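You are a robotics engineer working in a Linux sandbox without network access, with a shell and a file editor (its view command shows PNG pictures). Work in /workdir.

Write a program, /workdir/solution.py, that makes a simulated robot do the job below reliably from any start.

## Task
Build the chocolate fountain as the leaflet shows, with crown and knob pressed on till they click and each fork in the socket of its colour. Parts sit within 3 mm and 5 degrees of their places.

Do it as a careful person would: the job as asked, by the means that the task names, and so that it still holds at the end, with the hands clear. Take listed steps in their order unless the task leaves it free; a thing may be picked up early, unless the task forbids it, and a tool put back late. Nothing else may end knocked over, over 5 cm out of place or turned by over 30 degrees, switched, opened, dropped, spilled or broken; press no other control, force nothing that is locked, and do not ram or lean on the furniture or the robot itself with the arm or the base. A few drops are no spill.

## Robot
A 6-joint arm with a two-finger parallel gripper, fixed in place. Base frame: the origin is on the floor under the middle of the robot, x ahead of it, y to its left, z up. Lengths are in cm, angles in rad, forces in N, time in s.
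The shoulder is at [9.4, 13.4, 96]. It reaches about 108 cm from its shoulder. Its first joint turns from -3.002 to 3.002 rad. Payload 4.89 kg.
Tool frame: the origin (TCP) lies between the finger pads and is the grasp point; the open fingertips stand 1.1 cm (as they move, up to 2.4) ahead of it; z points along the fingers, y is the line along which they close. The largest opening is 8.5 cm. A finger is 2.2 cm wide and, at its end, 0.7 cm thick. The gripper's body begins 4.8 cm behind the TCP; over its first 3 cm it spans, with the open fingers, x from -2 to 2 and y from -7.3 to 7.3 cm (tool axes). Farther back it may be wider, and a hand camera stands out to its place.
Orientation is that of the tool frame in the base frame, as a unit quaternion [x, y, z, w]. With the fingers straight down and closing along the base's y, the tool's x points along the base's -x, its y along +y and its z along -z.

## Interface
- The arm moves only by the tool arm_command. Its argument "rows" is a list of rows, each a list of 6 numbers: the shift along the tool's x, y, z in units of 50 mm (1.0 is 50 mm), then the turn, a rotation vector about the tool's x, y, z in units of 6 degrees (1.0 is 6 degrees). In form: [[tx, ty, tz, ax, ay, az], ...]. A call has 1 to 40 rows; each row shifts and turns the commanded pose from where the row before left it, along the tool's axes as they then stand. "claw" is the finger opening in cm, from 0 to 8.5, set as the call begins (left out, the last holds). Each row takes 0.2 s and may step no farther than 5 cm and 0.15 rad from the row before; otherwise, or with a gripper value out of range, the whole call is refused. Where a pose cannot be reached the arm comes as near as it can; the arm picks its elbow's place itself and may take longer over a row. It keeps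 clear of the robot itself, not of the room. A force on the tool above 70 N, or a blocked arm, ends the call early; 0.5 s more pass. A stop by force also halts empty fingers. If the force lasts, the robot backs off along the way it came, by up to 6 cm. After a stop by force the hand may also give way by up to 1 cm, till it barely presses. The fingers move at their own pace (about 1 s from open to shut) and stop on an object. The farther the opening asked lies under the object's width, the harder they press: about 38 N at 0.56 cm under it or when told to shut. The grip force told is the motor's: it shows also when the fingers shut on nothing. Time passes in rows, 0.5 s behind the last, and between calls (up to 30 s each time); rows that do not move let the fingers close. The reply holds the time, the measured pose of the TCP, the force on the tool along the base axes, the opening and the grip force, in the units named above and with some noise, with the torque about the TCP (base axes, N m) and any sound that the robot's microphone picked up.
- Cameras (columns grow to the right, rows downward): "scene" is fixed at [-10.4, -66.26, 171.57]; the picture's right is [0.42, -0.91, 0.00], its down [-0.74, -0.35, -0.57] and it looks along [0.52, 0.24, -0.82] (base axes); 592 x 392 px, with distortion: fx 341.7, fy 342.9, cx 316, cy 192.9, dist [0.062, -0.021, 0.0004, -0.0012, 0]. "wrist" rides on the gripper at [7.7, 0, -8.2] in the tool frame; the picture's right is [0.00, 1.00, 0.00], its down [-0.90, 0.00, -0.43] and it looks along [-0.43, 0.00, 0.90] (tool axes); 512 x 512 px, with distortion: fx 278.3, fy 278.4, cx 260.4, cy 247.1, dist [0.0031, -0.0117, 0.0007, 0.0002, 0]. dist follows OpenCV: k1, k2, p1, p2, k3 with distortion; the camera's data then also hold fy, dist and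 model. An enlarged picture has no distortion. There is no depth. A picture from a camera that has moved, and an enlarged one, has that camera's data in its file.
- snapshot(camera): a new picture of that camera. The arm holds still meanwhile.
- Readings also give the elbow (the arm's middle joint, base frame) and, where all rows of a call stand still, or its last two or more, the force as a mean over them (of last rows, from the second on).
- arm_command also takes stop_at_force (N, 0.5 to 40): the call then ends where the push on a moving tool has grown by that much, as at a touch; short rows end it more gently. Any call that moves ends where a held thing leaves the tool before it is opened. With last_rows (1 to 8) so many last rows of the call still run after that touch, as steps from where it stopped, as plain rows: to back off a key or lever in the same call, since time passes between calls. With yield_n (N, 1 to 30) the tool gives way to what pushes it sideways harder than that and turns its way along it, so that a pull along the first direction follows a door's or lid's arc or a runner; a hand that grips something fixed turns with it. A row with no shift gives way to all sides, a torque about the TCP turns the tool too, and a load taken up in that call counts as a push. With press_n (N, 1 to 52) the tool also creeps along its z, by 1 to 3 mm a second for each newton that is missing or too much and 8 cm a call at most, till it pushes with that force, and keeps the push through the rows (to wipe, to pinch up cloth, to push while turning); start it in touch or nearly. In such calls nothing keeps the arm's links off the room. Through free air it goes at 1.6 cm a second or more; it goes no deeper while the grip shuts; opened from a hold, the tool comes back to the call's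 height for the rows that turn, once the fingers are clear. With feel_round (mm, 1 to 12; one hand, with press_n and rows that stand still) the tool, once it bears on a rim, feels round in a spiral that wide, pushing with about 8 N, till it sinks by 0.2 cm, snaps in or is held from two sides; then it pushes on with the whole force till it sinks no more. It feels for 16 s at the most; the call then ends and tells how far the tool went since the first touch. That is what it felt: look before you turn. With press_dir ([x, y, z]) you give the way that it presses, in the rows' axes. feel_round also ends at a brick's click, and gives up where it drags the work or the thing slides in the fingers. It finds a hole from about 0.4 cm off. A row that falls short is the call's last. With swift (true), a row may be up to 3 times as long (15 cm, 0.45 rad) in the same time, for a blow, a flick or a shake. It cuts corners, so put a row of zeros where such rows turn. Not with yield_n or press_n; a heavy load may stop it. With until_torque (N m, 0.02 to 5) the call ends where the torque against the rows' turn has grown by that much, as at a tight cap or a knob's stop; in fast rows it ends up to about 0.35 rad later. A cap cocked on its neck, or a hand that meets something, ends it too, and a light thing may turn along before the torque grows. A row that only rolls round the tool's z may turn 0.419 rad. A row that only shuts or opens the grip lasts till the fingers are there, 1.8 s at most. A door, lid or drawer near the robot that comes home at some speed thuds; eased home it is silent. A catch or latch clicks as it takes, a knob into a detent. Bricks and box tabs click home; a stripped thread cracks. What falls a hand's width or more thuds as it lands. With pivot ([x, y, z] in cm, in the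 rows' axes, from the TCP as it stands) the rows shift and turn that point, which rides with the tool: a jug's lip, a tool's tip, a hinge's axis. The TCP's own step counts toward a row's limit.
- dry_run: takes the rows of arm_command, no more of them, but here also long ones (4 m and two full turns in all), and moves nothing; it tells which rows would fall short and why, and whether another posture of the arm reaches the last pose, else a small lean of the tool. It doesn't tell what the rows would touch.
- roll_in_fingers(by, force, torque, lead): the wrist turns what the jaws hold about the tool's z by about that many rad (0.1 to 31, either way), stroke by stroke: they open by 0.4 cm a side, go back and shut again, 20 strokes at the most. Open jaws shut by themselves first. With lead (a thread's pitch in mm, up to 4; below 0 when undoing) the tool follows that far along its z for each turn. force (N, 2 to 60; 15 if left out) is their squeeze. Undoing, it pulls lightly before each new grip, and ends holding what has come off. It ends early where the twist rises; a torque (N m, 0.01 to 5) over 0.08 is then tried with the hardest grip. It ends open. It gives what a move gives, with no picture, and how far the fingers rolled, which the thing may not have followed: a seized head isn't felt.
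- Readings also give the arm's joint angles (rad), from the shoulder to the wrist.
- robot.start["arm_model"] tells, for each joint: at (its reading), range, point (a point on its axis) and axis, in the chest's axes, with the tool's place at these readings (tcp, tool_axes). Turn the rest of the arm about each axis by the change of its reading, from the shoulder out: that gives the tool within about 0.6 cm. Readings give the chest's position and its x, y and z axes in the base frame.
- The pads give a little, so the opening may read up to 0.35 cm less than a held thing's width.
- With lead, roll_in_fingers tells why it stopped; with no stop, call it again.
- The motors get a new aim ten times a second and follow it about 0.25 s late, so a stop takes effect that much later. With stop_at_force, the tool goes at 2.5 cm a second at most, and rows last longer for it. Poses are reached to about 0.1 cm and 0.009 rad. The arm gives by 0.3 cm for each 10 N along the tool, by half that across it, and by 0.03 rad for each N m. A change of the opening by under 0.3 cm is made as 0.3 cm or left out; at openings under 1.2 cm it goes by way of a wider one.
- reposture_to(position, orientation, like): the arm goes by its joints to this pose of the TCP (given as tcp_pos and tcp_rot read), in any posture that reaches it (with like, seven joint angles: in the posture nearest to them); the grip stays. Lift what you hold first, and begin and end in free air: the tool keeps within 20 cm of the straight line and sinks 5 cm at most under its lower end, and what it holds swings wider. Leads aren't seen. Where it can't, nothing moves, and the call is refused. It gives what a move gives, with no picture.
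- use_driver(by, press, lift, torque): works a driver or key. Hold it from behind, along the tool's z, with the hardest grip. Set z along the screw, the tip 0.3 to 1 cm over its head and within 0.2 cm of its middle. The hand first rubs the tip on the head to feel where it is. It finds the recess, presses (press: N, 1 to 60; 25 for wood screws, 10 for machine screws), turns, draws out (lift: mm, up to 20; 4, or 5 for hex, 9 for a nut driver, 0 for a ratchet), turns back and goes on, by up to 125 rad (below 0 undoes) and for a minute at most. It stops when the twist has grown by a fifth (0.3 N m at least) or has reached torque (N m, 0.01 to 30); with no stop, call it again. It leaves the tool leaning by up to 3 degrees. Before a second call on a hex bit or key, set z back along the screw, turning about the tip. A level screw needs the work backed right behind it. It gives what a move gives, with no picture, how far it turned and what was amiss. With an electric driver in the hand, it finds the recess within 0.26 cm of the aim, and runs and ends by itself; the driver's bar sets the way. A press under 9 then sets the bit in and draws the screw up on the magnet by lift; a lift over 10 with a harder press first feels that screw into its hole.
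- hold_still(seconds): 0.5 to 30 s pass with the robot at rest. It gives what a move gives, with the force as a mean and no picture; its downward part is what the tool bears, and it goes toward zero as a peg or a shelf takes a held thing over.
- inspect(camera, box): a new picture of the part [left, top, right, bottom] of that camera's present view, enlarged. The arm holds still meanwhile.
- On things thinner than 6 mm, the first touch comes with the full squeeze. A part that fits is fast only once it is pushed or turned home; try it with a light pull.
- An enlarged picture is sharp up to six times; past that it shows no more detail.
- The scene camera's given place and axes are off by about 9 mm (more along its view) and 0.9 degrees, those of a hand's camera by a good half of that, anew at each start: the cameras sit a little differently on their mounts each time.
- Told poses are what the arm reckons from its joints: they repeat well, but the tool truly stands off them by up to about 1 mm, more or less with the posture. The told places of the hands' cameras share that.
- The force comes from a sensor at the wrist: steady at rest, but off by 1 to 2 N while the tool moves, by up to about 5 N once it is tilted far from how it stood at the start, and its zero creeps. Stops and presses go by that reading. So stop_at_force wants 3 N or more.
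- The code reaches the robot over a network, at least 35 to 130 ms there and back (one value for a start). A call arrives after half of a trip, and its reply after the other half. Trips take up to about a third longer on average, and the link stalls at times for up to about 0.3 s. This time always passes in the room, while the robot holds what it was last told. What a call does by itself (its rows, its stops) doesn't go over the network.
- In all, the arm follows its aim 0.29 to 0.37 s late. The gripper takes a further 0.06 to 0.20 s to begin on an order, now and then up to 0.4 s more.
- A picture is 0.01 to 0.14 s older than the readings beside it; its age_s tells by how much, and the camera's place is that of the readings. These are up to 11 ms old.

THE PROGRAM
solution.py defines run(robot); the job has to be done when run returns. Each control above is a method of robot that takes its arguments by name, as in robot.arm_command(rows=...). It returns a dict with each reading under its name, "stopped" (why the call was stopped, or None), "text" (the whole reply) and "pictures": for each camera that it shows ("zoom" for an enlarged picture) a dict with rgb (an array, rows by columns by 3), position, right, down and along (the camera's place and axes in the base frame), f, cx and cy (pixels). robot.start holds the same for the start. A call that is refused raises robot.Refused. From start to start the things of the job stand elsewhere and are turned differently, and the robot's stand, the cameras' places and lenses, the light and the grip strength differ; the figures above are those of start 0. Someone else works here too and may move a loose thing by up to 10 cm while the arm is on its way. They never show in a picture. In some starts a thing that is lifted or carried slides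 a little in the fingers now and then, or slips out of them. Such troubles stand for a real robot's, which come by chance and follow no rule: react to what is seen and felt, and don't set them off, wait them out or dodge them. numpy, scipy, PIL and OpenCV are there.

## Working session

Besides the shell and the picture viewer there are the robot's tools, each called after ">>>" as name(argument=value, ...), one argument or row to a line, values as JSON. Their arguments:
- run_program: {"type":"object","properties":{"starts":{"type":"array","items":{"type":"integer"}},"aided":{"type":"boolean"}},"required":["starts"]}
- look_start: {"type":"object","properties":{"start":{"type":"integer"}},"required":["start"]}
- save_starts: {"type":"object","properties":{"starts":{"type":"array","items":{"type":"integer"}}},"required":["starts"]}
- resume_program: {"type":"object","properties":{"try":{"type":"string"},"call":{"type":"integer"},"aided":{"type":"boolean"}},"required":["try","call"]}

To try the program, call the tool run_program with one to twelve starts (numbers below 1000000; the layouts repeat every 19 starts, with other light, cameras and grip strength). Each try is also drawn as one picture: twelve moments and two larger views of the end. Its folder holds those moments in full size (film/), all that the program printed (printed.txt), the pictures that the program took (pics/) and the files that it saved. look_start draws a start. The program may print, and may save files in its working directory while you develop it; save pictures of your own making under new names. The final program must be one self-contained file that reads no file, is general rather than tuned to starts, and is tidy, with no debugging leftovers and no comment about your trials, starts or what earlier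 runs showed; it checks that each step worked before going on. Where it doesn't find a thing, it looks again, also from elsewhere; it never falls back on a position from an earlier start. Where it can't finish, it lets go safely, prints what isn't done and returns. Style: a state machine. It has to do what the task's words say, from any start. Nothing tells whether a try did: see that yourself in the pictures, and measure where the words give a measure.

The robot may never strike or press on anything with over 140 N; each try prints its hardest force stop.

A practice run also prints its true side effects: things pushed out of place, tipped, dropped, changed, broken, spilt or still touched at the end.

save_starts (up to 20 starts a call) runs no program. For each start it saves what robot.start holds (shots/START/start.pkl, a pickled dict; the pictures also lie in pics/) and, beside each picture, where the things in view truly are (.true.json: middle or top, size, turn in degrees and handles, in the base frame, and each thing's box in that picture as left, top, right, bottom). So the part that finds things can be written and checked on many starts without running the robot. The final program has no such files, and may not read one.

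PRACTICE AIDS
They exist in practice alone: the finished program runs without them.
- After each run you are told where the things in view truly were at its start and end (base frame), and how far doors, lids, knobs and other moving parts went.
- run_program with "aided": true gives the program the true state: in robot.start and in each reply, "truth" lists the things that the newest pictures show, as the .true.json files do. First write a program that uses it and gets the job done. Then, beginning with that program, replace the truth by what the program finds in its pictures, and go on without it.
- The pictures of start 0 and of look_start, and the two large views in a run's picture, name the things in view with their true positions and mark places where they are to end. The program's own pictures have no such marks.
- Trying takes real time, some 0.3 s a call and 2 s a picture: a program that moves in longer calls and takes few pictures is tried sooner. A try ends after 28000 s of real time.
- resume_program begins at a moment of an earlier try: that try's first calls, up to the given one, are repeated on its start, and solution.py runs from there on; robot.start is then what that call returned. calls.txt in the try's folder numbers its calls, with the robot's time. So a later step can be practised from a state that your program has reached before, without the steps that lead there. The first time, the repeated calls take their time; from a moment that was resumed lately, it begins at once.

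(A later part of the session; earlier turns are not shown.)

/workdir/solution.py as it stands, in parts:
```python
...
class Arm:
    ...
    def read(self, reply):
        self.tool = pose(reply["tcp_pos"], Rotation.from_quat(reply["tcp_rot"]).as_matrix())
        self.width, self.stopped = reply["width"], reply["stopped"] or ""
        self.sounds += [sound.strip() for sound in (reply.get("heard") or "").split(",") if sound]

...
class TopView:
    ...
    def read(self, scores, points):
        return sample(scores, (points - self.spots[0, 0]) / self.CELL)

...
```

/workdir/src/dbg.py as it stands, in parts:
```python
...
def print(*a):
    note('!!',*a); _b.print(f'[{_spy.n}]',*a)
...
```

```bash
cd /workdir; python3 - <<'E'
import glob,os,re
from PIL import Image,ImageDraw
W=320
im=Image.new('RGB',(W*4,W*3))
for k,s in enumerate(range(194,206)):
    d=f'runs/054_start{s}'
    f=sorted(glob.glob(d+'/film/*.png'))[-1]
    a=Image.open(f).convert('RGB')
    if k==0: print(a.size)
    z=sorted(glob.glob(d+'/pics/*_zoom.png'),key=lambda p:int(os.path.basename(p).split('_')[0]))
    print(s,[os.path.basename(p) for p in z[-5:]], re.findall(r'click',open(d+'/calls.txt').read()).__len__())
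E
head -c 1200 runs/054_start194/calls.txt; sed -n 1000,1480p solution.py
```

```text
(640, 400)
194 ['364_zoom.png', '374_zoom.png', '378_zoom.png', '381_zoom.png', '384_zoom.png'] 0
195 ['360_zoom.png', '368_zoom.png', '372_zoom.png', '375_zoom.png', '378_zoom.png'] 0
196 ['381_zoom.png', '390_zoom.png', '395_zoom.png', '398_zoom.png', '401_zoom.png'] 0
197 ['401_zoom.png', '410_zoom.png', '414_zoom.png', '417_zoom.png', '420_zoom.png'] 0
198 ['405_zoom.png', '413_zoom.png', '418_zoom.png', '421_zoom.png', '424_zoom.png'] 0
199 ['371_zoom.png', '379_zoom.png', '383_zoom.png', '387_zoom.png', '390_zoom.png'] 0
200 ['370_zoom.png', '378_zoom.png', '382_zoom.png', '386_zoom.png', '389_zoom.png'] 0
201 ['517_zoom.png', '525_zoom.png', '529_zoom.png', '532_zoom.png', '535_zoom.png'] 0
202 ['363_zoom.png', '372_zoom.png', '376_zoom.png', '379_zoom.png', '382_zoom.png'] 0
203 ['404_zoom.png', '412_zoom.png', '416_zoom.png', '419_zoom.png', '422_zoom.png'] 0
204 ['376_zoom.png', '385_zoom.png', '389_zoom.png', '392_zoom.png', '395_zoom.png'] 0
205 ['364_zoom.png', '372_zoom.png', '376_zoom.png', '379_zoom.png', '382_zoom.png'] 0
1 1.6 s arm_command
2 1.6 s dry_run
3 5.6 s arm_command
4 5.6 s snapshot
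5 5.7 s dry_run
6 8.9 s arm_command
7 8.9 s snapshot
8 9.0 s dry_run
9 12.1 s arm_command
10 12.2 s snapshot
11 12.3 s dry_run
12 15.2 s arm_command
13 15.3 s snapshot
14 15.3 s dry_run
15 18.9 s arm_command
16 19.0 s snapshot
17 19.0 s dry_run
18 22.6 s arm_command
19 22.6 s snapshot
20 28.3 s dry_run
21 34.8 s arm_command
22 34.9 s inspect
23 34.9 s dry_run
24 38.7 s arm_command
25 38.7 s inspect
26 38.8 s dry_run
27 41.4 s arm_command
28 41.4 s inspect
29 41.5 s dry_run
30 45.0 s arm_command
31 45.1 s inspect
32 68.5 s dry_run
33 74.7 s arm_command
34 76.2 s arm_command
35 76.3 s inspect
36 76.7 s dry_run
37 78.4 s arm_command
38 80.2 s arm_command
39 80.2 s inspect
40 81.4 s arm_command
41 83.2 s arm_command
42 84.7 s arm_command
43 86.7 s arm_command
44 92.9 s arm_command
45 93.0 s snapshot
46 93.1 s inspect
47 93.3 s dry_run
48 94.9 s arm_command
49 96.0 s arm_command
50 97.2 s arm_command
51 99.9 s arm_command
52 101.4 s arm_command
53 103.0 s arm_command
54 104.7 s arm_command
55 107.3 s arm_command
56 108.4 s arm_command
57 114.1 s arm_command
58 116.9 s arm_command
59 120.4 s arm_command
60 122.0 s a    middle = apply(guess, BASE_MIDDLE)
    ranges = {0: span(reach, 0.2), 1: span(reach, 0.2), 2: span(2.1, 0.7), 5: span(0.06, 0.03)}
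    frame = pose(middle, towards(picture.eye - middle))
    return locate([picture], BASE, guess, frame, ranges, [1, 1, 1, 0.02, 0.02, 0.03])


def sight_pads(picture):
    """The same for the open finger pads."""
    unmasked = copy(picture)
    unmasked.hand = []
    frame = pose(apply(picture.tool, (1.1, 0, -0.8)), picture.frame[:3, :3])
    ranges = {0: span(1.5, 0.06), 1: span(1.5, 0.15), 2: span(2.4, 0.2)}
    return locate([unmasked], PAD_FLANKS, picture.tool, frame, ranges, [1, 1, 1, 0.02, 0.02, 0.02])


def calibrate(camera, base_sightings, pad_sightings, guess):
    """Corrects the camera's mount so that the sightings (picture, match) of the base agree with each other, and
    those of the pads with the tool. Returns the base's pose."""
    base_marks = np.vstack([circle(7, 4, 6), [(*spot, 6) for spot in SOCKETS]])
    pad_marks, told = np.vstack([flank.corners for flank in PAD_FLANKS]), camera.mount

    def poses(values):
        return guess @ upright((*values[:2], 0), values[2]), told @ nudges(values[3:])[0]

    def errors(picture, match, marks, at, mount):
        seen = apply(match.at, marks)
        error = picture.project(apply(at, marks), picture.tool @ mount) - picture.project(seen)
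        return error.ravel() / max(1.0, 0.1 * picture.scale(seen).mean())

    def misfit(values):
        base, mount = poses(values)
        far = [errors(picture, match, base_marks, base, mount) for picture, match in base_sightings]
        near = [errors(picture, match, pad_marks, picture.tool, mount) for picture, match in pad_sightings]
        return np.concatenate([values[3:] / [1, 1, 1.5, 0.02, 0.02, 0.02], *far, *near])

    base, camera.mount = poses(least_squares(misfit, np.zeros(9), loss="soft_l1").x)
    return base


def match_sockets(pictures, base):
    """Each fork's socket, by colour."""
    fits = [[colour_share(pictures, apply(base, circle(0.7, 5.0, 12) + [*spot, 0]), part.colour) for spot in SOCKETS]
            for part in FORKS]
    return {FORKS[row]: SOCKETS[column] for row, column in zip(*linear_sum_assignment(fits, maximize=True))}


def find_table(view, base):
    """The pose of the table's top, x pointing away from the robot, and half its depth and length."""
    redness = cv2.blur(view.layer(0.0)[1][..., 0], (5, 5))
    wood = np.median(view.read(redness, apply(base, circle(14, 0, 60) + BASE_MIDDLE)[None]))
    mask = cv2.morphologyEx(np.uint8(redness > wood - 0.07), cv2.MORPH_OPEN, np.ones((25, 25)))
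    pieces = cv2.findContours(mask, cv2.RETR_EXTERNAL, cv2.CHAIN_APPROX_SIMPLE)[0]
    areas = [cv2.contourArea(piece) for piece in pieces]
    border = np.vstack([piece for piece, area in zip(pieces, areas) if area > 0.2 * max(areas)])
    corners = cv2.boxPoints(cv2.minAreaRect(border)) * view.CELL + view.spots[0, 0, :2]
    middle = np.array([*corners.mean(0), TABLE])
    depth, length = sorted([corners[1] - corners[0], corners[2] - corners[1]], key=np.linalg.norm)
    depth *= np.sign(depth @ (middle - SHOULDER)[:2])
    return upright(middle, bearing(depth)), np.linalg.norm([depth, length], axis=1) / 2


def find_leaflet(view, heading):
    """The pose of the leaflet's middle, from its lower edge: white paper with wood before it and beside it."""
    across, beside, candidates = span(20, 1.0), [-24, -23, -22, 22, 23, 24], []
    for yaw in heading + span(0.3, 0.03):
        at = upright(UP * TABLE, yaw)
        edge, paper, before, flanks = (apply(at, [(x, y, 0) for x in depths for y in sides]) for depths, sides in
                                       (([0], across), ([0.75, 2], across), ([-1, -2], across), ([0.5, 1.5], beside)))
        scores = view.edge_match(edge, np.tile(at[:3, 1], (len(edge), 1))) + view.colour_match(paper, WHITE)
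        scores -= view.colour_match(before, WHITE) + view.colour_match(flanks, WHITE) / 2
        candidates += [(score, shifted(at, spot)) for spot, score in view.peaks(scores, 1)]
    lower_edge = max(candidates, key=lambda candidate: candidate[0])[1]
    return lower_edge @ pose((0.4, 0, 0), turn([0, LEAFLET_LEAN, 0])) @ pose(UP * 16.1)


def lying(part, slant_angle, clearance=0.0):
    """Poses all round of a part that lies that high over the table."""
    return [part.set_down(UP * (TABLE + clearance), turn(UP * yaw) @ turn([0, slant_angle, 0])) for yaw in HEADINGS]


def ways_laid_out(part):
    """Poses over the origin of a part that waits to be fitted. Forks lie on a rest and the auger is in a stand."""
    return lying(part, LYING, 1.35) if part in FORKS else [upright(UP * (TABLE + 0.6 * (part is AUGER)))]


def ways_fallen(part, height):
    """Groups of poses over the origin in which a part may end up on a surface of that height."""
    ends = [0.0] * part.may_stand + [math.pi] * part.may_overturn
    on_a_side = [lying(part, side, height + 0.6) for side in part.sides]
    return on_a_side + [lying(part, end, height + 0.6)[:1] for end in ends]


def fit_resting(pictures, part, guess, reach, others, free=False):
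    """Fits a part that rests about like the guess. Only if it is free may its height and slant change."""
    frame = upright(part.middle(guess), bearing(guess[:3, 2]))
    shifts = span(reach, 0.2 if free else 0.1)
    ranges, slack = {0: shifts, 1: shifts}, np.array([0.5, 0.5, 0, 0, 0, 0])
    if lies(guess):
        ranges[5], slack[5] = span(0.16, 0.08) if free and part.may_overturn else span(0.08, 0.04), 0.1
    if part is AUGER:
        spin = 3 if lies(guess) else 5
        ranges[spin], slack[spin] = HEADINGS[::9 if free else 3] - math.pi, 1.0
    if free:
        ranges[2], ranges[4], slack[2], slack[4] = span(0.9, 0.3), span(0.2, 0.1), 0.5, 0.1
        if not lies(guess) and part is not AUGER:
            ranges[3], slack[3] = span(0.2, 0.1), 0.1
    match = locate(pictures, part.shapes, guess, frame, ranges, slack, others, tries=2)
    # In a single picture a glossy part may mirror the table, but forks differ in nothing but their colour.
    if len(pictures) > 1 or part in FORKS:
        match.support *= colour_share(pictures, part.coloured(match.at), part.colour) > 0.2
    return match


def fit_fallen(pictures, part, guess, others):
    """Fits a part freely, and again from the result for as long as that gains. A fit that is largely hidden
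    counts for less."""
    best = Match(guess, 0.0, 0)
    for _ in range(1 if part.may_overturn else 4):
        match = fit_resting(pictures, part, best.at, 0.8, others, free=True)
        whole = sum(len(picture.outline(part.shapes, match.at, ())[0]) for picture in pictures)
        match.support *= min(1.0, match.points / max(0.75 * whole, 1))
        if match.support < best.support + 0.02:
            break
        best = match
    return best


def hole_to_foot(pictures, knob):
    """The knob's two ends are alike in outline. Turns its frame so that its foot is the end with the dark hole."""
    def evidence(at):
        rings, total = apply(at, [circle(0.2, 0, 36), circle(0.8, 0, 36)]), 0.0
        for picture in pictures:
            hole, face = picture.tones(picture.project(rings))[..., 2]
            facing = unit(at[:3, 3] - picture.eye) @ at[:3, 2]
            total += max(facing - 0.2, 0) * (np.median(face) - np.percentile(hole, 25) - 0.25)
        return total

    return max(knob, knob @ pose(UP * KNOB.height, turn([math.pi, 0, 0])), key=evidence)


def fit_any_way(pictures, part, found, others):
    """Fits a part where it was found: as it was laid out, or else in any way that it may have come to rest. It may
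    have been seen end for end about its boldest piece."""
    middle, boldest = part.middle(found), part.grip if part in FORKS else part.height / 2
    guesses = [found, found @ pose(UP * 2 * boldest, turn([math.pi, 0, 0]))]
    if part.may_overturn:
        guesses += [part.centred(middle, at[:3, :3]) for group in ways_fallen(part, 0) for at in group[::2]]
    match = best_of(fit_fallen(pictures, part, guess, others) for guess in guesses)
    if part is AUGER:
        guesses, slack = [match.at @ alike for alike in FLIGHT.look_alikes()], [0.1, 0.1, 0.1, 0.02, 0.02, 0.4]
        match = best_of(refine(pictures, part.shapes, guess, guess, slack, others) for guess in guesses)
    if part not in FORKS:
        standing = fit_resting(pictures, part, shifted(ways_laid_out(part)[0], middle * [1, 1, 0]), 0.8, others)
        match = standing if standing.support > match.support - 0.04 else match
    if part is KNOB:
        match.at = hole_to_foot(pictures, match.at)
    return match


def fit_seated(pictures, part, seat, others):
    ranges = {0: span(0.16, 0.08), 1: span(0.16, 0.08), 5: span(math.pi * (part is AUGER), 0.2)}
    slack = [0.1, 0.1, 0.2, 0.04, 0.04, part is AUGER]
    return locate(pictures, part.shapes, seat, seat, ranges, slack, others, tries=2)


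def fit_stuck(pictures, part, seat, others):
    """Fits a part that has caught, perhaps askew, on its way down to the seat. A fork may stand beside its socket."""
    guesses = [(shifted(seat, UP * height), 0.4) for height in np.arange(1.0, part.entry + 1, 2.0)]
    if part in FORKS:
        guesses.append((shifted(seat, UP * (PLATE_TOP - part.seat)), 3.6))
    return best_of(fit_resting(pictures, part, guess, reach, others, free=True) for guess, reach in guesses)


def fit_leaning(pictures, part, base, others):
    """Fits a flat part that lies in the basin or leans on the tiers, trying it all round the column."""
    ranges, slack = {0: span(1.8, 0.3), 2: span(1.8, 0.3), 5: span(0.26, 0.04)}, [0.3, 0.3, 0.3, 0.1, 0.1, 0.1]
    guesses = [part.centred((7, 0, 9.5), turn([0, lean, 0])) for lean in span(2.8, 0.35)]
    fits = [locate(pictures, part.shapes, frame @ guess, frame, ranges, slack, others, tries=1)
            for frame in (spun(base, yaw) for yaw in HEADINGS[::3]) for guess in guesses]
    fits.sort(key=lambda fit: (0.2 - fit.support) * math.sqrt(fit.points))
    return best_of(fit_fallen(pictures, part, fit.at, others) for fit in fits[:5])


def search(view, part, rests, allowed, others, fallen):
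    """The best fit of a part, among the spots that look most like one of these rests from above."""
    shapes = part.shapes
    if part is AUGER:  # where it lies, its flight is only a blur in the top view
        shapes = shapes[:1] if fallen else [*shapes, AUGER_STAND]
    candidates = [(score, shifted(at, spot)) for at in rests
                  for spot, score in view.peaks(view.match(shapes, at, part.coloured(at), part.colour) * allowed, 3)]
    shortlist = []
    for score, guess in sorted(candidates, key=lambda candidate: -candidate[0]):
        if sum(distance(part.middle(guess), part.middle(other)) < 6 for _, other in shortlist) < 3:
            shortlist.append((score, guess))
    best, best_merit = Match(None, 0.0, 0), 0.0
    for score, guess in shortlist[:8 if fallen else 3]:
        pictures = view.nearest_pictures(part.middle(guess))
        if pictures and score > best_merit:
            if fallen:
                match = fit_fallen(pictures, part, guess, others)
                match.support *= 1.0 if len(pictures) > 1 else 0.65  # so free a fit is easily fooled by one picture
            else:
                match = fit_resting(pictures, part, guess, 0.4, others)
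            if score * match.support > best_merit:
                best, best_merit = match, score * match.support
    return best


def face_window(picture, column):
    """Turns the column's frame so that its x points through one of the three dark windows in its foot."""
    def brightness(heights):
        rings = np.array([apply(column, circle(COLUMN.radius, z, 360)) for z in heights])
        return picture.tones(picture.project(rings))[..., 2].mean(0)

    facing = circle(1, 0, 360) @ unit(apply(inverse(column), picture.eye) * [1, 1, 0])
    weight = np.maximum(facing - 0.2, 0).reshape(3, -1)
    darker = (brightness([1.3, 1.5]) - brightness([0.4, 0.6, 0.8])).reshape(3, -1)
    darker = uniform_filter1d((darker * weight).sum(0) / weight.sum(0), 37, mode="wrap")
    return spun(column, math.radians(darker.argmax()))


def fit_held(picture, part, expected):
    """Fits a part in the fingers. The more a fit has it slid or swivelled between the pads, the better it must be."""
    tool = picture.tool
    across = unit(np.cross(tool[:3, 1], expected[:3, 2]))
    frame = pose(apply(tool, UP * (tip_reach(part.width) - 0.8)),
                 np.column_stack([across, np.cross(expected[:3, 2], across), expected[:3, 2]]))
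    firm = {0: span(0.24, 0.08), 1: span(0.08, 0.08), 2: span(0.24, 0.08)}
    eased = {0: span(0.4, 0.1), 2: span(0.6, 0.12), 4: span(0.1, 0.025)}
    slid = {0: span(0.9 if part in FORKS else 0.3, 0.1), 2: np.arange(-0.3 * part.height, 0.4, 0.12),
            4: span(0.4, 0.025)}
    slack = np.array([0.15, 0.1, 0.2, 0.015, 0.03, 0.1 if part is AUGER else 0.01])
    if part.grip_radius:
        firm = {0: span(0.15, 0.15), 2: span(0.3, 0.15), 3: span(0.2, 0.02), 4: span(0.1, 0.025)}
        slid.update({0: span(0.3, 0.3), 3: span(0.3, 0.025), 4: span(0.3, 0.03)})
        slack[2:5] = 0.3, 0.1, 0.1
    fits = [locate([picture], part.shapes, guess, frame, ranges, slack, tries=3) for guess, ranges in
            ((expected, firm), (expected, eased), (expected, slid), (expected @ part.slide, slid))]
    merits = [(fit.support - doubt - 0.3 * slant(inverse(expected) @ fit.at)) * (fit.points > 0.7 * fits[0].points)
              for fit, doubt in zip(fits, (0.0, 0.09, 0.14, 0.17))]
    return fits[np.argmax(merits)]


# ---------------------------------------------------------------- what is where, and how to take it

class Scene:
    """What is known of the table. Loose parts have poses in the robot's frame, fitted ones in the base's."""

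    def __init__(self):
        self.base = self.table = self.half_table = self.leaflet = self.auger_stand = self.fork_rest = None
        self.sockets, self.loose, self.fitted = {}, {}, {}
        self.mistaken = {}  # for a part, the spot that its next search leaves out

    def survey_furniture(self, pictures):
        view = TopView(pictures, *WORKPLACE)
        self.table, self.half_table = find_table(view, self.base)
        self.leaflet = find_leaflet(view, bearing(self.table[:3, 0]))

    def seat(self, part):
        spot = PIN if part is KNOB else self.sockets.get(part, (0, 0))
        return self.base @ pose((*spot, part.seat))

    def places(self, without=None):
        places = {**self.loose, **{part: self.base @ at for part, at in self.fitted.items()}}
        return {part: at for part, at in places.items() if part is not without}

    def bodies(self, without=None):
        """Everything that may hide a part from the camera."""
        return [(BASE, self.base), *((part.shapes, at) for part, at in self.places(without).items())]

    def room(self, without=None):
        """Besides the things on it, the table has walls behind it and to its left, and a neighbour to its right."""
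        drums = base_drums(self.base) + [drum for part, at in self.places(without).items() for drum in part.drums(at)]
        if self.auger_stand is not None:
            drums.append((*self.auger_stand[:2], AUGER_STAND.radius, TABLE + 2.4))
        depth, length = self.half_table
        beyond = [((depth + 101, 0, 0), (100, 300, 200)), ((0, length + 101, 0), (300, 100, 200)),
                  ((0, -length - 105, 0), (depth, 100, 18))]
        slabs = [(self.leaflet, LEAFLET_SIZE / 2), *((self.table @ pose(at), size) for at, size in beyond)]
        if self.fork_rest is not None and without not in FORKS:
            slabs.append((self.fork_rest, FORK_REST_SIZE / 2))
        return Room(drums, slabs, self.base)

    def top_view(self, pictures, middle, reach):
        corners = [LEAFLET_SIZE / 2 * (x, y, z) for x in (-1, 1) for y in (-1, 1) for z in (-1, 1)]
        return TopView(pictures, middle, reach, apply(self.leaflet, corners))

    def vacant(self, spots, part):
        """Which of the spots are on the table, where no other part is known to be."""
        taken = [(*self.base[:2, 3], 1.5), *((*self.seat(other)[:2, 3], 1.5) for other in self.fitted)]
        taken += [drum[:3] for other, at in self.loose.items() if other is not part for drum in other.drums(at)]
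        if self.auger_stand is not None and part is not AUGER:
            taken.append((*self.auger_stand[:2], AUGER_STAND.radius))
        if part in FORKS:
            taken.clear()
        if part in self.mistaken:
            taken.append((*self.mistaken[part][:2], 3.0))
        vacant = (np.abs(apply(inverse(self.table), spots)[..., :2]) < self.half_table + [5, 0]).all(-1)
        for x, y, radius in taken:
            vacant &= np.hypot(spots[..., 0] - x, spots[..., 1] - y) > radius
        return vacant

    def surface(self, spots):
        """The height over the table at which a fallen part would come to rest."""
        from_hub = np.linalg.norm(spots[..., :2] - self.base[:2, 3], axis=-1)
        return np.select([from_hub < 7.0, beside_plate(self.base, spots) < 0], [HOUSING_TOP, PLATE_TOP], 0.0)

    def find(self, view, part, enough):
        """Searches the view for a loose part. If it is not seen as laid out with enough support, it may have fallen."""
        others, base_view = self.bodies(part), self.top_view(view.pictures, apply(self.base, BASE_MIDDLE), 20)
        allowed = self.vacant(view.spots, part) & (self.surface(view.spots) < HOUSING_TOP)
        match = search(view, part, ways_laid_out(part), allowed, others, fallen=False)
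        if match.support < enough:
            fallen = []
            for area, height in ((view, 0.0), (base_view, PLATE_TOP), (base_view, HOUSING_TOP)):
                allowed = self.vacant(area.spots, part) & (self.surface(area.spots) == height)
                fallen += [search(area, part, rests, allowed, others, fallen=True)
                           for rests in ways_fallen(part, height)]
            best = best_of(fallen)
            match = best if best.support > match.support + 0.05 else match
        pictures = view.nearest_pictures(self.seat(COLUMN)[:3, 3]) if COLUMN in self.fitted else []
        if match.support < min(enough, 0.65) and part in (*TIERS, CROWN) and len(pictures) > 1:
            best = fit_leaning(pictures, part, self.base, others)
            match = best if best.support > max(match.support, 0.55) else match
        self.mistaken.pop(part, None)
        return match

    def free_spot(self, part):
        """A roomy spot on the table near the part, in easy reach."""
        grid = np.meshgrid(*(span(half - 14, 3.0) for half in self.half_table), [0.0])
        spots = apply(self.table, np.stack(grid, -1).reshape(-1, 3))
        gaps = self.room(part).gaps_beside(spots)
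        detour = np.linalg.norm(spots - self.loose[part][:3, 3], axis=1)
        stretch = np.maximum(np.abs(np.linalg.norm(spots - SHOULDER, axis=1) - 72) - 8, 0)
        return spots[np.argmax(np.minimum(gaps, 14) - 0.1 * detour - (stretch / 5) ** 2)]

    def put(self, part, at):
        self.loose[part] = at
        if part is AUGER and slant(at) < 0.1:
            self.auger_stand = at[:3, 3]
        if self.fork_rest is None and all(other in self.loose for other in FORKS):
            middle = np.mean([other.middle(self.loose[other]) for other in FORKS], 0)
            self.fork_rest = upright((*middle[:2], TABLE + FORK_REST_SIZE[2] / 2), bearing(self.loose[FORKS[0]][:3, 2]))


def survey_poses(round_number):
    """An inner and an outer arc of poses high over the table; each round has its own."""
    shift = (0, 0.2, -0.2)[round_number % 3]
    inner = [(angle, 55, -0.17) for angle in (-0.26, -0.79, -1.31)]
    outer = [(angle, 79, 0.17) for angle in (-1.26, -0.79, -0.31)]
    return [pose(SHOULDER + radius * level(angle + shift / 2) + UP * 19, attitude(angle - 2 * shift, tilt))
            for angle, radius, tilt in inner + outer]


def viewpoints(room, target, away, count):
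    """Tool poses whose camera sees the target from that far away: from above, then from far apart sides."""
    eye, sight = np.array([7.7, 0, -8.2]), np.array([-math.sin(0.26), 0, math.cos(0.26)])
    for tilts in ((-0.26, 0.0, 0.3), (0.0, 0.3, 0.45, 0.6, 0.8)):
        rotations = [attitude(heading, tilt) for tilt in tilts for heading in HEADINGS[::2]]
        tools = np.array([pose(target - rotation @ (eye + away * sight), rotation) for rotation in rotations])
        costs = room.crowding(tools, OPEN)
        tools, costs = tools[costs < 6], costs[costs < 6]
        if len(tools) > 5:
            break
    if not len(tools):
        return []
    sights = tools[:, :3, :3] @ sight
    chosen = [np.argmin(sights[:, 2] + 0.01 * costs)]
    for _ in range(count - 1):
        apart = np.linalg.norm(sights[:, None] - sights[chosen], axis=2).min(1)
        chosen.append(np.argmax(apart - 0.03 * costs))
    tools = tools[sorted(set(chosen))]
    return list(tools[np.argsort(solve_arm(tools)[1][:, 5])])


def standing_grasps(part, at, tilt):
    """Tool poses all round a standing part. A tilted pad grips with its lower corner."""
    contact = np.array([0.85 * min(1.0, tilt / 0.35), -part.grip_radius, tip_reach(part.width)])
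    rotations = [attitude(heading, tilt) for heading in HEADINGS]
    frame = pose(at[:3, 3], towards(at[:3, 2]))
    return [frame @ pose(UP * part.grip - rotation @ contact, rotation) for rotation in rotations]


def astride(middle, way, corner, tilt, width, leans):
    """Tool poses across a part that lies along that way, with the pads' lower corners at that offset from the
    middle: at each lean to the side, with the camera before or behind the fingers."""
    rotation = attitude(bearing(way), tilt)
    tool = pose(corner - rotation @ [PAD_HALF_WIDTH, 0, tip_reach(width)], rotation)
    return [spun(pose(middle, turn(way * lean)) @ tool, roll) for lean in leans for roll in (0, math.pi)]


def lying_grasps(part, at, height, tilt, sense=1):
    """Tool poses that grip a lying part, the fingers tilted towards its foot (or, with sense -1, its top)."""
    middle, way = apply(at, UP * height), level(bearing(-sense * at[:3, 2]))
    depth = min(1.0, middle[2] - TABLE - 0.2)
    back, ahead = min(depth * math.tan(tilt), 1.0), min(depth / math.tan(tilt), 2.2 / math.cos(tilt))
    over_foot = height - 0.3 - 2 * PAD_HALF_WIDTH * math.cos(tilt)
    corner = -UP * depth + way * min((back - ahead) / 2, over_foot)
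    return astride(middle, way, corner, tilt, part.width_at(height), (0, -0.25, 0.25))


def distrust(grasps, failures):
    """A cost for each grasp that is like one that has failed."""
    costs = np.zeros(len(grasps))
    for k, grasp in enumerate(grasps):
        for failed in failures:
            apart = distance(apply(grasp, UP * 2), apply(failed, UP * 2))
            costs[k] += 60 * math.exp(-apart ** 2 - (np.linalg.norm(turn_between(grasp, failed)) / 0.8) ** 2)
    return costs


def seat_turns(room, part, seat, held):
    """The seat turned all round, with the cost of fitting a part that is held like this, cheapest first.
    A part that isn't round should face as in the leaflet."""
    seats = [spun(seat, yaw) for yaw in HEADINGS]
    costs = room.crowding([shifted(at, UP * part.let_go) @ inverse(held) for at in seats],
                          opening_for(part.width), part.entry - part.let_go + 3)
    costs += 40 * (np.cos(part.symmetry * HEADINGS) < 0.999)
    return [(costs[k], seats[k]) for k in np.argsort(costs) if np.isfinite(costs[k])]


class Purpose(Enum):
    FIT = auto()
    SET_DOWN = auto()
    DRAG = auto()


@dataclass
class Plan:
    purpose: Purpose
    cost: float
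    held: np.ndarray     # the part's pose in the tool frame
    end: np.ndarray      # the pose in which it is to be let go
    lead_in: np.ndarray  # the way back from the grasp till the fingertips are clear of the part
    width: float         # between the fingers


def fitting_plans(room, part, at, seat, failures):
    """The ways to take a part that also let the hand fit it."""
    if lies(at) and part.holds:
        choices = [(lying_grasps(part, at, height, tilt), part.width_at(height),
                    60 * abs(tilt - 0.6) + np.repeat([0, 25, 25], 2) + 30 * (height != part.holds[0]))
                   for height in part.holds for tilt in np.arange(0.05, 1.2, 0.11)]
        lead_in, picks = part.radius + 1.9, slice(3)
    else:
        choices = [(standing_grasps(part, at, tilt), part.width, 170 * tilt) for tilt in (0, 0.26, 0.44, 0.61, 0.79)]
        lead_in, picks = part.height - part.grip + 0.8, slice(0, 18, 3)
    for grasps, width, awkwardness in choices:
        costs = room.crowding(grasps, opening_for(width), lead_in + 1) + awkwardness + distrust(grasps, failures)
        for k in np.argsort(costs)[picks]:
            if np.isfinite(costs[k]):
                held = inverse(grasps[k]) @ at
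                for cost, turned in seat_turns(room, part, seat, held)[:6:2]:
                    yield Plan(Purpose.FIT, costs[k] + cost, held, turned, UP * lead_in, width)


def set_down_plan(room, part, held, rotations, spot, cost, lead_in, width):
    """The plan that sets a part down on the spot in the handiest of these rotations. Each may have its own cost."""
    ends = [part.set_down(spot, rotation) for rotation in rotations]
    costs = cost + room.crowding(ends @ inverse(held), opening_for(width), 6)
    return Plan(Purpose.SET_DOWN, costs.min(), held, ends[costs.argmin()], lead_in, width)


def moving_plans(room, part, at, spot, seat, failures):
    """The ways to take a part that lies awkwardly and to lay it down on that spot so that it can be fitted."""
    lead_in, rotations = part.radius + 1.9, [down[:3, :3] for down in lying(part, part.sides[0])[::3]]
    fittings = [fitting_plans(room, part, part.set_down(spot, rotation), seat, []) for rotation in rotations]
    onwards = [min((plan.cost for plan in plans), default=500.0) for plans in fittings]
    onwards = onwards + uniform_filter1d(onwards, 3, mode="wrap")  # it may roll a little
    for height in part.holds:
        width = part.width_at(height)
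        grasps = [grasp for sense in (1, -1) for tilt in (0.05, 0.3, 0.6, 0.9)
                  for grasp in lying_grasps(part, at, height, tilt, sense)]
        costs = room.crowding(grasps, opening_for(width), lead_in + 1) + distrust(grasps, failures)
        for k in np.argsort(costs)[:6]:
            held = inverse(grasps[k]) @ at
            yield set_down_plan(room, part, held, rotations, spot, costs[k] + onwards, UP * lead_in, width)


def righting_plans(room, part, at, spot, failures):
    """The ways to take a part that is upside down and to tip it past its edge, just over that spot."""
```

```bash
cd /workdir; sed -n 1480,2031p solution.py
```

```text
    """The ways to take a part that is upside down and to tip it past its edge, just over that spot."""
    width, lead_in, spot = 2 * part.radius, part.height + 0.8, spot + UP * 1.5 * (part is not KNOB)
    if width > OPEN - 0.8:
        return
    corner = np.array([-PAD_HALF_WIDTH, 0, tip_reach(width)])
    rotations = [attitude(heading, -0.9) for heading in HEADINGS]
    grasps = [pose(apply(at, UP * (part.height - 0.3)) - rotation @ corner, rotation) for rotation in rotations]
    costs = room.crowding(grasps, opening_for(width), lead_in + 1) + distrust(grasps, failures)
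    for k in np.argsort(costs)[:9:3]:
        held = inverse(grasps[k]) @ at
        for tilt in np.arange(0.56, 1.4, 0.07):
            rotations = [attitude(heading, tilt) @ held[:3, :3] for heading in HEADINGS]
            yield set_down_plan(room, part, held, rotations, spot, costs[k] + 100 * (1.4 - tilt), UP * lead_in, width)


def pinching_plans(room, tier, at, spot, failures):
    """The ways to pinch a tier by its rim and to lean it on its edge, so that it drops the right way up."""
    width, slope = 0.4, math.atan2(1.23, tier.radius - tier.width / 2)
    tips = np.array([tier.radius - 1.5 * math.cos(slope), 0, 0.1 + 1.5 * math.sin(slope)])
    for askew in (0.0, 0.15, 0.3):
        pinch = pose(tips, turn([0, slope + askew - LYING, 0])) @ pose(-UP * tip_reach(width))
        grasps = [spun(spun(at, yaw) @ pinch, roll) for yaw in HEADINGS for roll in (-LYING, LYING)]
        costs = room.crowding(grasps, opening_for(width), 3) + distrust(grasps, failures) + 100 * askew
        for k in np.argsort(costs)[:12:2]:
            held = inverse(grasps[k]) @ at
            rotations = np.array([attitude(heading) @ turn([lean, 0, 0]) @ held[:3, :3] for heading in HEADINGS
                                  for lean in np.array([1.0, 1.2, 1.4]) * -np.sign(held[1, 2])])
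            steepness = 100 * np.abs(rotations[:, 2, 2] - 0.6)
            yield set_down_plan(room, tier, held, rotations, spot, costs[k] + steepness, -3 * grasps[k][:3, 2], width)


def dragging_plans(room, part, at, failures):
    """The ways to bear on a lying part with the fingertips and to draw it lengthwise out of a tight place."""
    along, holds = level(bearing(at[:3, 2])), apply(at, np.outer(part.holds, UP))
    for way in np.outer([-5.0, -2.5, 2.5, 5.0], along):
        gaps = room.gaps(carry_balls(np.array([shifted(at, way * k / 8) for k in range(9)]), part.balls))
        if (gaps < np.minimum(gaps[0], 0) - 0.25).any():
            continue
        tightness = np.maximum(4 - room.gaps_beside(holds + way + UP * 2), 0).min()
        for height, middle in zip(part.holds, holds):
            width = 0.6 * part.width_at(height)
            touches = [tool for sense in (1, -1) for tilt in (0.05, 0.3, 0.6, 0.9)
                       for tool in astride(middle, sense * along, UP * width * 2 / 3, tilt, width, span(0.6, 0.15))]
            costs = room.crowding(touches, width, 3) + distrust(touches, failures)
            costs += sum(room.crowding([shifted(tool, way * k / 3) for tool in touches], width) for k in (1, 2, 3)) / 3
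            costs += 200 * np.abs(np.array(touches)[:, 2, 1]) + 100 * tightness
            costs += 25 * (height - part.holds[0]) ** 2  # borne on near an end, it would tip up
            for k in np.argsort(costs)[:2]:
                yield Plan(Purpose.DRAG, costs[k], inverse(touches[k]) @ at, shifted(at, way), UP * 2.0, width)


def plans_for(scene, part, failures):
    """The ways to handle a loose part, best first."""
    room, at, seat, spot = scene.room(part), scene.loose[part], scene.seat(part), scene.free_spot(part)
    if upside_down(at):
        kinds = [righting_plans(room, part, at, spot, failures)]
    else:
        kinds = [fitting_plans(room, part, at, seat, failures)]
    if lies(at) and part.sides:
        kinds += [moving_plans(room, part, at, spot, seat, failures), dragging_plans(room, part, at, failures)]
    if slant(at) > 0.2 and part in TIERS:
        kinds.append(pinching_plans(room, part, at, spot, failures))
    for plans in kinds:
        yield from sorted((plan for plan in plans if np.isfinite(plan.cost)), key=lambda plan: plan.cost)[:20]


# ---------------------------------------------------------------- the job

class State(Enum):
    SURVEY = auto()     # picture the whole table
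    CALIBRATE = auto()  # find the base, and correct the camera's mount on it
    MAP = auto()        # find the loose parts
    CHOOSE = auto()     # pick the leaflet's next step
    APPROACH = auto()   # look at the part from close by
    GRASP = auto()
    SET_DOWN = auto()   # put a fallen part into a pose from which it can be fitted
    DRAG = auto()       # draw a fallen part out of a place where the fingers don't fit round it
    CARRY = auto()
    ALIGN = auto()      # measure the part in the fingers, and the base under it
    FIT = auto()
    PRESS = auto()
    TAP = auto()        # free a tier that has lodged on the column just short of its seat
    VERIFY = auto()
    RECOVER = auto()    # get clear after a trouble
    SEARCH = auto()     # look round for a part that isn't where it should be
    EXAMINE = auto()    # see how a part has come to rest
    PUT_BACK = auto()
    INSPECT = auto()    # look over the finished fountain
    PARK = auto()
    DONE = auto()


class Job:
    MOST_TROUBLES = 12  # for each part
    MOST_PRESSES = 3    # that do not bring a part home
    MOST_SURVEYS = 3    # in a row that miss what is needed
    HINTED = 0.4        # the least support of a match that is worth a closer look when a part is lost
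    GLIMPSED = 0.48     # the same when it has not been touched
    SEEN = 0.55         # the least support of a match that is believed

    def __init__(self, robot):
        self.robot, self.arm, self.scene = robot, Arm(robot), Scene()
        self.camera = Camera(robot, self.arm)
        self.pictures, self.vain_surveys = [], 0
        self.part = self.plan = None
        self.held = None  # the part's pose in the tool frame while the fingers have it
        self.failed_grasps, self.clicked, self.askew = [], set(), []
        self.troubles, self.presses, self.refits = Counter(), Counter(), 0

    def run(self):
        state = State.SURVEY
        while state is not State.DONE:
            try:
                state = getattr(self, state.name.lower())()
            except (Trouble, self.robot.Refused) as trouble:
                print(f"{self.part.name if self.part else 'table'}, {state.name.lower()}: {trouble}")
                self.troubles[self.part] += 1
                beyond_help = state is State.PARK or self.troubles[self.part] > self.MOST_TROUBLES + 3
                state = State.DONE if beyond_help else State.RECOVER
        missing = [part.name for part in LEAFLET_ORDER if part not in self.scene.fitted or part in self.askew
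                   or part.press_width and part not in self.clicked]
        print(f"Not done: {', '.join(missing)}." if missing else "The fountain is built.")

    # ------------------------------------------------------------ helpers

    def carried_balls(self, opening, held):
        balls = hand_balls(opening)
        return balls if held is None else np.vstack([balls, carry_balls(held[None], self.part.balls)[0]])

    def room(self):
        if self.scene.base is None:
            return Room([(*WORKPLACE[0], WORKPLACE[1], TABLE + 27)])
        return self.scene.room(None if self.held is None else self.part)

    def route_to(self, goal):
        return self.room().route(self.arm.aim, goal, self.carried_balls(self.arm.width, self.held))

    def go(self, goal):
        self.arm.travel(self.route_to(goal))

    def look_round(self, tools, take):
        """A picture from each of the poses that the arm can get to."""
        if self.arm.opening < OPEN - 0.1:
            self.arm.set_fingers(OPEN)
        pictures = []
        for tool in tools:
            path = self.route_to(tool)
            if path is not None and self.arm.reaches(path):
                self.arm.travel(path)
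                pictures.append(take())
        if not pictures:
            raise Trouble("there is no place to look from")
        return pictures

    def look_at_part(self, reach):
        """The loose part's pose, measured from where the hand is."""
        part, believed = self.part, self.scene.loose[self.part]
        picture = self.camera.close(part.hull(believed), reach + 0.5)
        match = fit_resting([picture], part, believed, reach, self.scene.bodies(part))
        if match.support < self.SEEN:
            raise Trouble("it is not where it was seen")
        return face_window(picture, match.at) if part is COLUMN else match.at

    def grasp_pose(self):
        return self.scene.loose[self.part] @ inverse(self.plan.held)

    def over(self, seat, held, margin):
        """The tool's pose that holds the part that far over where it begins to slide on."""
        return shifted(seat, UP * (self.part.entry + margin)) @ inverse(held)

    def carrying(self, end, held, opening):
        """The tool's goal over that end, and its load. Both leave room for a tall part to slide in the fingers."""
        slid = held @ self.part.slide
        load = np.vstack([self.carried_balls(opening, at) for at in (held, slid)])
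        return self.over(end, slid, 3), np.unique(load, axis=0)

    def make_plan(self):
        """Chooses the cheapest grasp with which the robot can run the whole way to the part's end."""
        room, at = self.scene.room(self.part), self.scene.loose[self.part]
        for plan in plans_for(self.scene, self.part, self.failed_grasps):
            grasp, (goal, load) = at @ inverse(plan.held), self.carrying(plan.end, plan.held, plan.width)
            there = self.route_to(shifted(grasp, plan.lead_in))
            onwards = room.route(room.clear_above(grasp, load, 3), goal, load)
            if there and onwards and self.arm.reaches([*there, grasp, *onwards, plan.end @ inverse(plan.held)]):
                self.plan = plan
                return
        raise Trouble("there is no way to take it")

    def grips(self):
        return self.held is not None and self.arm.width > max(self.plan.width - 0.8, 0.12)

    def check_grip(self):
        if not self.grips():
            raise Trouble("the fingers have lost it")

    def lift_clear(self, least=3.0):
        """Rises till the load is free or, with none, till the fingers have room to open."""
        balls = self.carried_balls(OPEN if self.held is None else self.arm.width, self.held)
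        self.arm.travel(straight(self.arm.aim, self.room().clear_above(self.arm.aim, balls, least), 1.2))

    def lower(self, goal):
        """Feels the held part down to the tool's goal, circling where it meets a rim; returns whether it got there."""
        arm, overshoot = self.arm, 0.0 if self.part.let_go else 0.3
        near_enough = goal[2, 3] + np.clip(self.part.entry / 4, 0.32, 0.7)
        for _ in range(3):
            below = pose((*arm.aim[:2, 3], goal[2, 3] - overshoot), goal[:3, :3])
            if not arm.feel(below, 5, 0.25) or arm.tool[2, 3] < near_enough:
                return True
            self.check_grip()
            arm.feel_round()
            if arm.tool[2, 3] < near_enough:
                return True
        return False

    def release(self):
        self.held = None
        self.arm.set_fingers(opening_for(self.arm.width))
        self.arm.rise(self.part.height - self.part.grip + 2)

    def fit_seated(self, pictures, part):
        return fit_seated(pictures, part, self.scene.seat(part), self.scene.bodies(part))

    def is_seated(self, part, match):
        off = distance(part.middle(match.at), part.middle(self.scene.seat(part)))
        return match.support >= self.SEEN and off < 0.4 and slant(match.at) < 0.055

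    def needs_tapping(self, at):
        """Whether the part is a tier that sits on its own step of the column, but not yet on the shoulder."""
        way = self.scene.seat(self.part)[:3, 3] - at[:3, 3]
        lodged = math.hypot(*way[:2]) < 0.5 and abs(way[2]) < 2.5 and slant(at) < 0.15
        return self.part in TIERS and lodged and self.presses[self.part] < self.MOST_PRESSES

    def needs_pressing(self):
        return self.part.press_width and self.part not in self.clicked and self.presses[self.part] < self.MOST_PRESSES

    def note_fitted(self):
        self.scene.loose.pop(self.part, None)
        self.scene.fitted[self.part] = inverse(self.scene.base) @ self.scene.seat(self.part)
        return State.CHOOSE

    def note_moved(self):
        self.arm.wait(1.5)
        self.troubles[self.part] += 1
        return State.PARK if self.troubles[self.part] >= self.MOST_TROUBLES else State.SEARCH

    # ------------------------------------------------------------ states

    def survey(self):
        if self.vain_surveys >= self.MOST_SURVEYS:
            print(f"The {self.part.name if self.part else 'base'} is nowhere to be seen.")
            return State.PARK
        self.lift_clear()
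        self.pictures = self.look_round(survey_poses(self.vain_surveys), self.camera.wide)
        self.vain_surveys += 1
        return State.MAP if self.scene.sockets else State.CALIBRATE

    def calibrate(self):
        scene = self.scene
        sightings = [(picture, spot_base(picture)) for picture in self.pictures]
        sightings = [(picture, match) for picture, match in sightings if match.support > 0.62 and match.points > 500]
        if not sightings:
            return State.SURVEY
        best = max((match for _, match in sightings), key=lambda match: match.support * match.points).at
        scene.base = upright((*best[:2, 3], TABLE), bearing(best[:3, 0]))
        scene.survey_furniture(self.pictures)
        rim = apply(scene.base, circle(11, 0, 12) + BASE_MIDDLE)
        pictures = self.look_round(viewpoints(scene.room(), rim.mean(0), 34, 4), lambda: self.camera.close(rim, 2))
        close = [(picture, sight_base(picture, scene.base, 2.4)) for picture in pictures]
        close = [(picture, match) for picture, match in close if match.support > 0.65]
        if len(close) < 2:
            return State.SURVEY
        pads = [(picture, sight_pads(picture)) for picture in self.pictures]
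        pads = [(picture, match) for picture, match in pads if match.support > 0.85]
        scene.base = calibrate(self.camera, sightings + close, pads, scene.base)
        scene.sockets = match_sockets([picture for picture, _ in close], scene.base)
        scene.survey_furniture(self.pictures)
        return State.MAP

    def map(self):
        view, self.pictures = self.scene.top_view(self.pictures, *WORKPLACE), []
        for part in SEARCH_ORDER:
            if part not in self.scene.fitted:
                match = self.scene.find(view, part, 0.85 if self.troubles[part] else self.GLIMPSED)
                if match.support >= (self.HINTED if self.troubles[part] or self.vain_surveys > 1 else self.GLIMPSED):
                    self.scene.put(part, match.at)
        return State.CHOOSE

    def choose(self):
        to_do = [part for part in LEAFLET_ORDER if part not in self.scene.fitted]
        if not to_do:
            return State.INSPECT
        self.part = to_do[0]
        unseen = [part for part in to_do if part not in self.scene.loose]
        # A tall part that has not been seen could be knocked over.
        if self.part in unseen or {AUGER, COLUMN} & set(unseen):
            return State.SURVEY
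        self.vain_surveys = 0
        laid_out = abs(slant(self.scene.loose[self.part]) - slant(ways_laid_out(self.part)[0])) < 1e-3
        return State.APPROACH if laid_out and not self.troubles[self.part] else State.EXAMINE

    def approach(self):
        self.make_plan()
        hovers = [shifted(self.grasp_pose(), self.plan.lead_in + UP * height) for height in (5, 3, 1)]
        self.go(hovers[np.argmax(solve_arm(hovers)[0] > 0)])
        self.arm.set_fingers(max(opening_for(self.plan.width), 6.0))
        self.scene.put(self.part, self.look_at_part(1.0))
        return State.GRASP

    def grasp(self):
        arm, part = self.arm, self.part
        self.make_plan()
        if self.plan.purpose is Purpose.DRAG:
            return State.DRAG
        width, lead_in = self.plan.width, self.plan.lead_in
        arm.set_fingers(opening_for(width))
        self.go(shifted(self.grasp_pose(), lead_in))
        planned, seen = self.scene.loose[part], self.look_at_part(0.6)
        # The planned spin about its axis is kept: another would swing the hand round the part.
        self.scene.put(part, spun(seen, turn_between(seen, planned)[2]))
        if distance(part.middle(seen), part.middle(planned)) > 0.3:
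            raise Trouble("it is moving")
        goal = self.grasp_pose()
        arm.settle(shifted(goal, lead_in))
        self.failed_grasps.append(goal)
        if arm.feel(goal, 5, 0.5) and arm.tool[2, 3] > goal[2, 3] + 0.3:
            raise Trouble("the fingers meet something on their way down")
        arm.set_fingers(0)
        if not max(width - 0.5, 0.12) < arm.width < width + (0.7 if part is COLUMN else 0.4):
            raise Trouble("the fingers have not closed on it")
        self.failed_grasps.pop()
        self.held, self.refits = inverse(arm.tool) @ self.scene.loose[part], 0
        if self.plan.purpose is Purpose.SET_DOWN:
            return State.SET_DOWN
        if not part.grip_radius:
            self.held[1, 3] -= apply(self.held, UP * part.grip)[1]
        return State.CARRY

    def set_down(self):
        arm, goal = self.arm, self.plan.end @ inverse(self.held)
        self.lift_clear()
        self.go(shifted(goal, UP * 2))
        arm.feel(goal, 5, 0.5)
        self.check_grip()
        self.scene.loose[self.part], self.held = self.plan.end, None
        arm.set_fingers(opening_for(arm.width + 1))
        arm.travel(straight(arm.aim, arm.aim @ pose(-UP * 8), 0.6))
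        return self.note_moved()

    def drag(self):
        arm, touch = self.arm, self.grasp_pose()
        arm.set_fingers(self.plan.width)
        self.go(shifted(touch, self.plan.lead_in))
        arm.settle(shifted(touch, self.plan.lead_in))
        self.failed_grasps.append(touch)
        if not arm.feel(shifted(touch, -UP * 0.5), 4, 0.1) or arm.tool[2, 3] > touch[2, 3] + 0.4:
            raise Trouble("the fingertips do not come down on it")
        arm.wipe(self.plan.end[:3, 3] - self.scene.loose[self.part][:3, 3])
        self.scene.loose[self.part] = self.plan.end
        self.lift_clear()
        return self.note_moved()

    def carry(self):
        self.lift_clear(5.5)
        goal, load = self.carrying(self.plan.end, self.held, self.arm.width)
        self.arm.travel(self.room().low_route(self.arm.aim, goal, load))
        return State.ALIGN

    def align(self):
        arm, part = self.arm, self.part
        self.check_grip()
        self.follow_base()
        for _ in range(3):
            expected = arm.tool @ self.held
            picture = self.camera.close(part.hull(expected), 1.0 + 0.15 * part.height)
            match = fit_held(picture, part, expected)
            if match.support < self.SEEN:
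                raise Trouble("it can't be made out in the fingers")
            self.held = inverse(arm.tool) @ match.at
            self.choose_turn()
            goal = self.over(self.plan.end, self.held, 0.8)
            if distance(match.at[:3, 3], expected[:3, 3]) < 0.5 and slant(match.at) < 0.03:
                break
            self.go(shifted(goal, UP))
        self.go(shifted(goal, UP * 0.5))
        arm.settle(goal)
        return State.FIT

    def follow_base(self):
        """Checks that the base still stands where it did, and corrects its pose if it has been moved."""
        scene, picture = self.scene, self.camera.wide()
        others = [*scene.bodies(self.part)[1:], (self.part.shapes, self.arm.tool @ self.held)]
        slack, seat = [0.3, 0.3, 0, 0, 0, 0.03], scene.seat(self.part)
        match = refine([picture], BASE, scene.base, scene.base, slack, others)
        if match.support < 0.45 and match.points > 150:
            ranges = {0: span(10, 0.25), 1: span(10, 0.25), 5: span(0.4, 0.04)}
            match = locate([picture], BASE, scene.base, scene.base, ranges, slack, others)
        change = match.at @ inverse(scene.base)
        if match.support > 0.6 and match.points > 150 and distance((change @ seat)[:3, 3], seat[:3, 3]) > 0.25:
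            scene.base, self.plan.end = match.at, change @ self.plan.end

    def choose_turn(self):
        """Keeps the planned turn of the seat if the hand still gets there, else takes the next best."""
        part, room, planned = self.part, self.room(), self.plan.end
        seats = [seat for _, seat in seat_turns(room, part, self.scene.seat(part), self.held)]
        seats.sort(key=lambda seat: not np.allclose(seat, planned, atol=0.01))
        for seat in [*seats[:8], planned]:
            path = self.route_to(self.over(seat, self.held, 1.5))
            if path and self.arm.reaches([*path, seat @ inverse(self.held)]):
                self.plan.end = seat
                return
        raise Trouble("the hand can't get to the seat with it")

    def fit(self):
        self.arm.sounds.clear()
        self.clicked.discard(self.part)
        goal = shifted(self.plan.end, UP * self.part.let_go) @ inverse(self.held)
        if not self.lower(goal):
            raise Trouble("it does not go down onto its seat")
        self.check_grip()
        self.scene.loose[self.part] = self.plan.end
        self.release()
        return State.PRESS if self.part.press_width else State.VERIFY

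    def press(self):
        arm, part = self.arm, self.part
        top = apply(self.scene.seat(part), UP * part.height)
        rotations = [attitude(heading, tilt) for tilt in (0, 0.15) for heading in HEADINGS]
        tools = [pose(top - rotation[:, 2] * tip_reach(part.press_width), rotation) for rotation in rotations]
        leans = np.array([1 + tool[2, 2] for tool in tools])
        rolls = np.abs(solve_arm(tools)[1][:, 5] - solve_arm([arm.aim])[1][0, 5])
        tool = tools[np.argmin(self.scene.room(part).crowding(tools, part.press_width, 3) + 200 * leans + rolls)]
        arm.set_fingers(part.press_width)
        self.go(shifted(tool, UP * 2))
        arm.settle(shifted(tool, UP * 1.2))
        for force in (6, 12, 18, 26, 34):
            if "snap" not in arm.sounds:
                arm.feel(shifted(tool, -UP * 1.2), force, 0.06)
        self.presses[part] += 1
        if "snap" in arm.sounds:
            self.clicked.add(part)
        arm.travel(straight(arm.aim, shifted(tool, UP * 4), 1.5))
        if self.needs_pressing():
            raise Trouble("it has not clicked")
        arm.set_fingers(opening_for(part.width))
        return State.VERIFY

    def tap(self):
        """Bears on the tier's skirt with both fingertips, one of them on its high side."""
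        arm, part, scene, opening = self.arm, self.part, self.scene, opening_for(self.part.width)
        self.presses[part] += 1
        tools = np.array([shifted(grasp, -UP) for tilt in (0, 0.3, 0.6, 0.8)
                          for grasp in standing_grasps(part, scene.seat(part), tilt)])
        along_slope = np.abs(tools[:, :2, 1] @ unit(scene.loose[part][:2, 2]))
        tool = tools[np.argmin(scene.room(part).crowding(tools, opening, 5) + 200 * (tools[:, 2, 2] - along_slope))]
        arm.set_fingers(opening)
        self.go(shifted(tool, UP * 5))
        arm.settle(shifted(tool, UP * 4.5))
        arm.feel(tool, 5, 0.15)
        self.lift_clear(5.0)
        return self.note_moved()

    def verify(self):
        part, seat = self.part, self.scene.seat(self.part)
        self.arm.wait(1.0)
        if not self.is_seated(part, self.fit_seated([self.camera.close(part.hull(seat), 1.0)], part)):
            raise Trouble("it is not seen on its seat")
        return self.note_fitted()

    def recover(self):
        arm, part, give_up = self.arm, self.part, self.troubles[self.part] >= self.MOST_TROUBLES
        arm.wait(1.5)
        if self.grips():
            self.refits += 1
            spent = give_up or self.refits > 2 or self.plan.purpose is not Purpose.FIT
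            return State.PUT_BACK if spent else State.CARRY
        if self.held is not None:
            self.scene.loose[part], self.held = upright((*part.middle(arm.tool @ self.held)[:2], TABLE)), None
        if part is None:
            return State.PARK if give_up else State.SURVEY
        if arm.opening < opening_for(arm.width):
            arm.set_fingers(opening_for(arm.width))
        self.lift_clear()
        return State.PARK if give_up else State.SEARCH if part in self.scene.loose else State.SURVEY

    def search(self):
        part, scene, seat = self.part, self.scene, self.scene.seat(self.part)
        last_seen = part.middle(scene.loose[part])
        pictures = self.look_round(viewpoints(scene.room(), last_seen, 38, 3), self.camera.wide)
        del scene.loose[part]
        match = scene.find(scene.top_view(pictures, last_seen, 24), part, 0.85)
        if distance(last_seen[:2], seat[:2, 3]) < 8:
            seated, stuck = self.fit_seated(pictures, part), fit_stuck(pictures, part, seat, scene.bodies(part))
            match = stuck if stuck.support > match.support else match
            rivalled = match.support > seated.support + 0.05 and match.points > seated.points / 2
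            if self.is_seated(part, seated) and not rivalled:
                scene.loose[part] = seated.at
                return State.PRESS if self.needs_pressing() else self.note_fitted()
        if match.support < self.HINTED:
            return State.SURVEY
        scene.put(part, match.at)
        return State.TAP if self.needs_tapping(match.at) else State.EXAMINE

    def examine(self):
        part, scene = self.part, self.scene
        found = scene.loose[part]
        tools = viewpoints(scene.room(), part.middle(found), 22 + part.height, 4)
        pictures = self.look_round(tools, lambda: self.camera.close(part.hull(found), 1.5 + 0.1 * part.height))
        match = fit_any_way(pictures, part, found, scene.bodies(part))
        middle = part.middle(match.at)
        possible = scene.vacant(middle, part) or distance(middle[:2], scene.seat(part)[:2, 3]) < 3
        if match.support < self.GLIMPSED or not possible:
            scene.mistaken[part] = part.middle(scene.loose.pop(part))
            raise Trouble("it is not where it was seen")
        scene.put(part, match.at)
        return State.APPROACH

    def put_back(self):
        """Sets the part down where it came from or, with no way there, on whatever is under the hand."""
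        arm, goal = self.arm, self.scene.loose[self.part] @ inverse(self.held)
        self.lift_clear()
        path = self.route_to(shifted(goal, UP * 3))
        if path:
            arm.travel(path)
            self.lower(goal)
        else:
            arm.feel(shifted(arm.aim, UP * (TABLE - arm.aim[2, 3])), 5, 0.5)
        self.scene.loose[self.part] = arm.tool @ self.held
        self.release()
        return State.PARK if self.troubles[self.part] >= self.MOST_TROUBLES else State.SEARCH

    def inspect(self):
        """The auger and the column are out of sight by now."""
        scene = self.scene
        hull = np.vstack([part.hull(at) for part, at in scene.places().items()])
        tools = viewpoints(scene.room(), apply(scene.base, (4, 0, 10)), 36, 3)
        pictures = self.look_round(tools, lambda: self.camera.close(hull, 1))
        matches = {part: self.fit_seated(pictures, part) for part in LEAFLET_ORDER if part not in (AUGER, COLUMN)}
        self.askew = [part for part, match in matches.items() if match.points > 100 and not self.is_seated(part, match)]
        for part in self.askew:
            if part in (KNOB, CROWN, *FORKS):  # the others lie under parts that are fitted
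                self.part, scene.loose[part] = part, scene.base @ scene.fitted.pop(part)
                raise Trouble("it has left its seat")
        return State.PARK

    def park(self):
        self.lift_clear()
        self.look_round(survey_poses(0)[1:2], lambda: None)
        return State.DONE


def run(robot):
    Job(robot).run()
```

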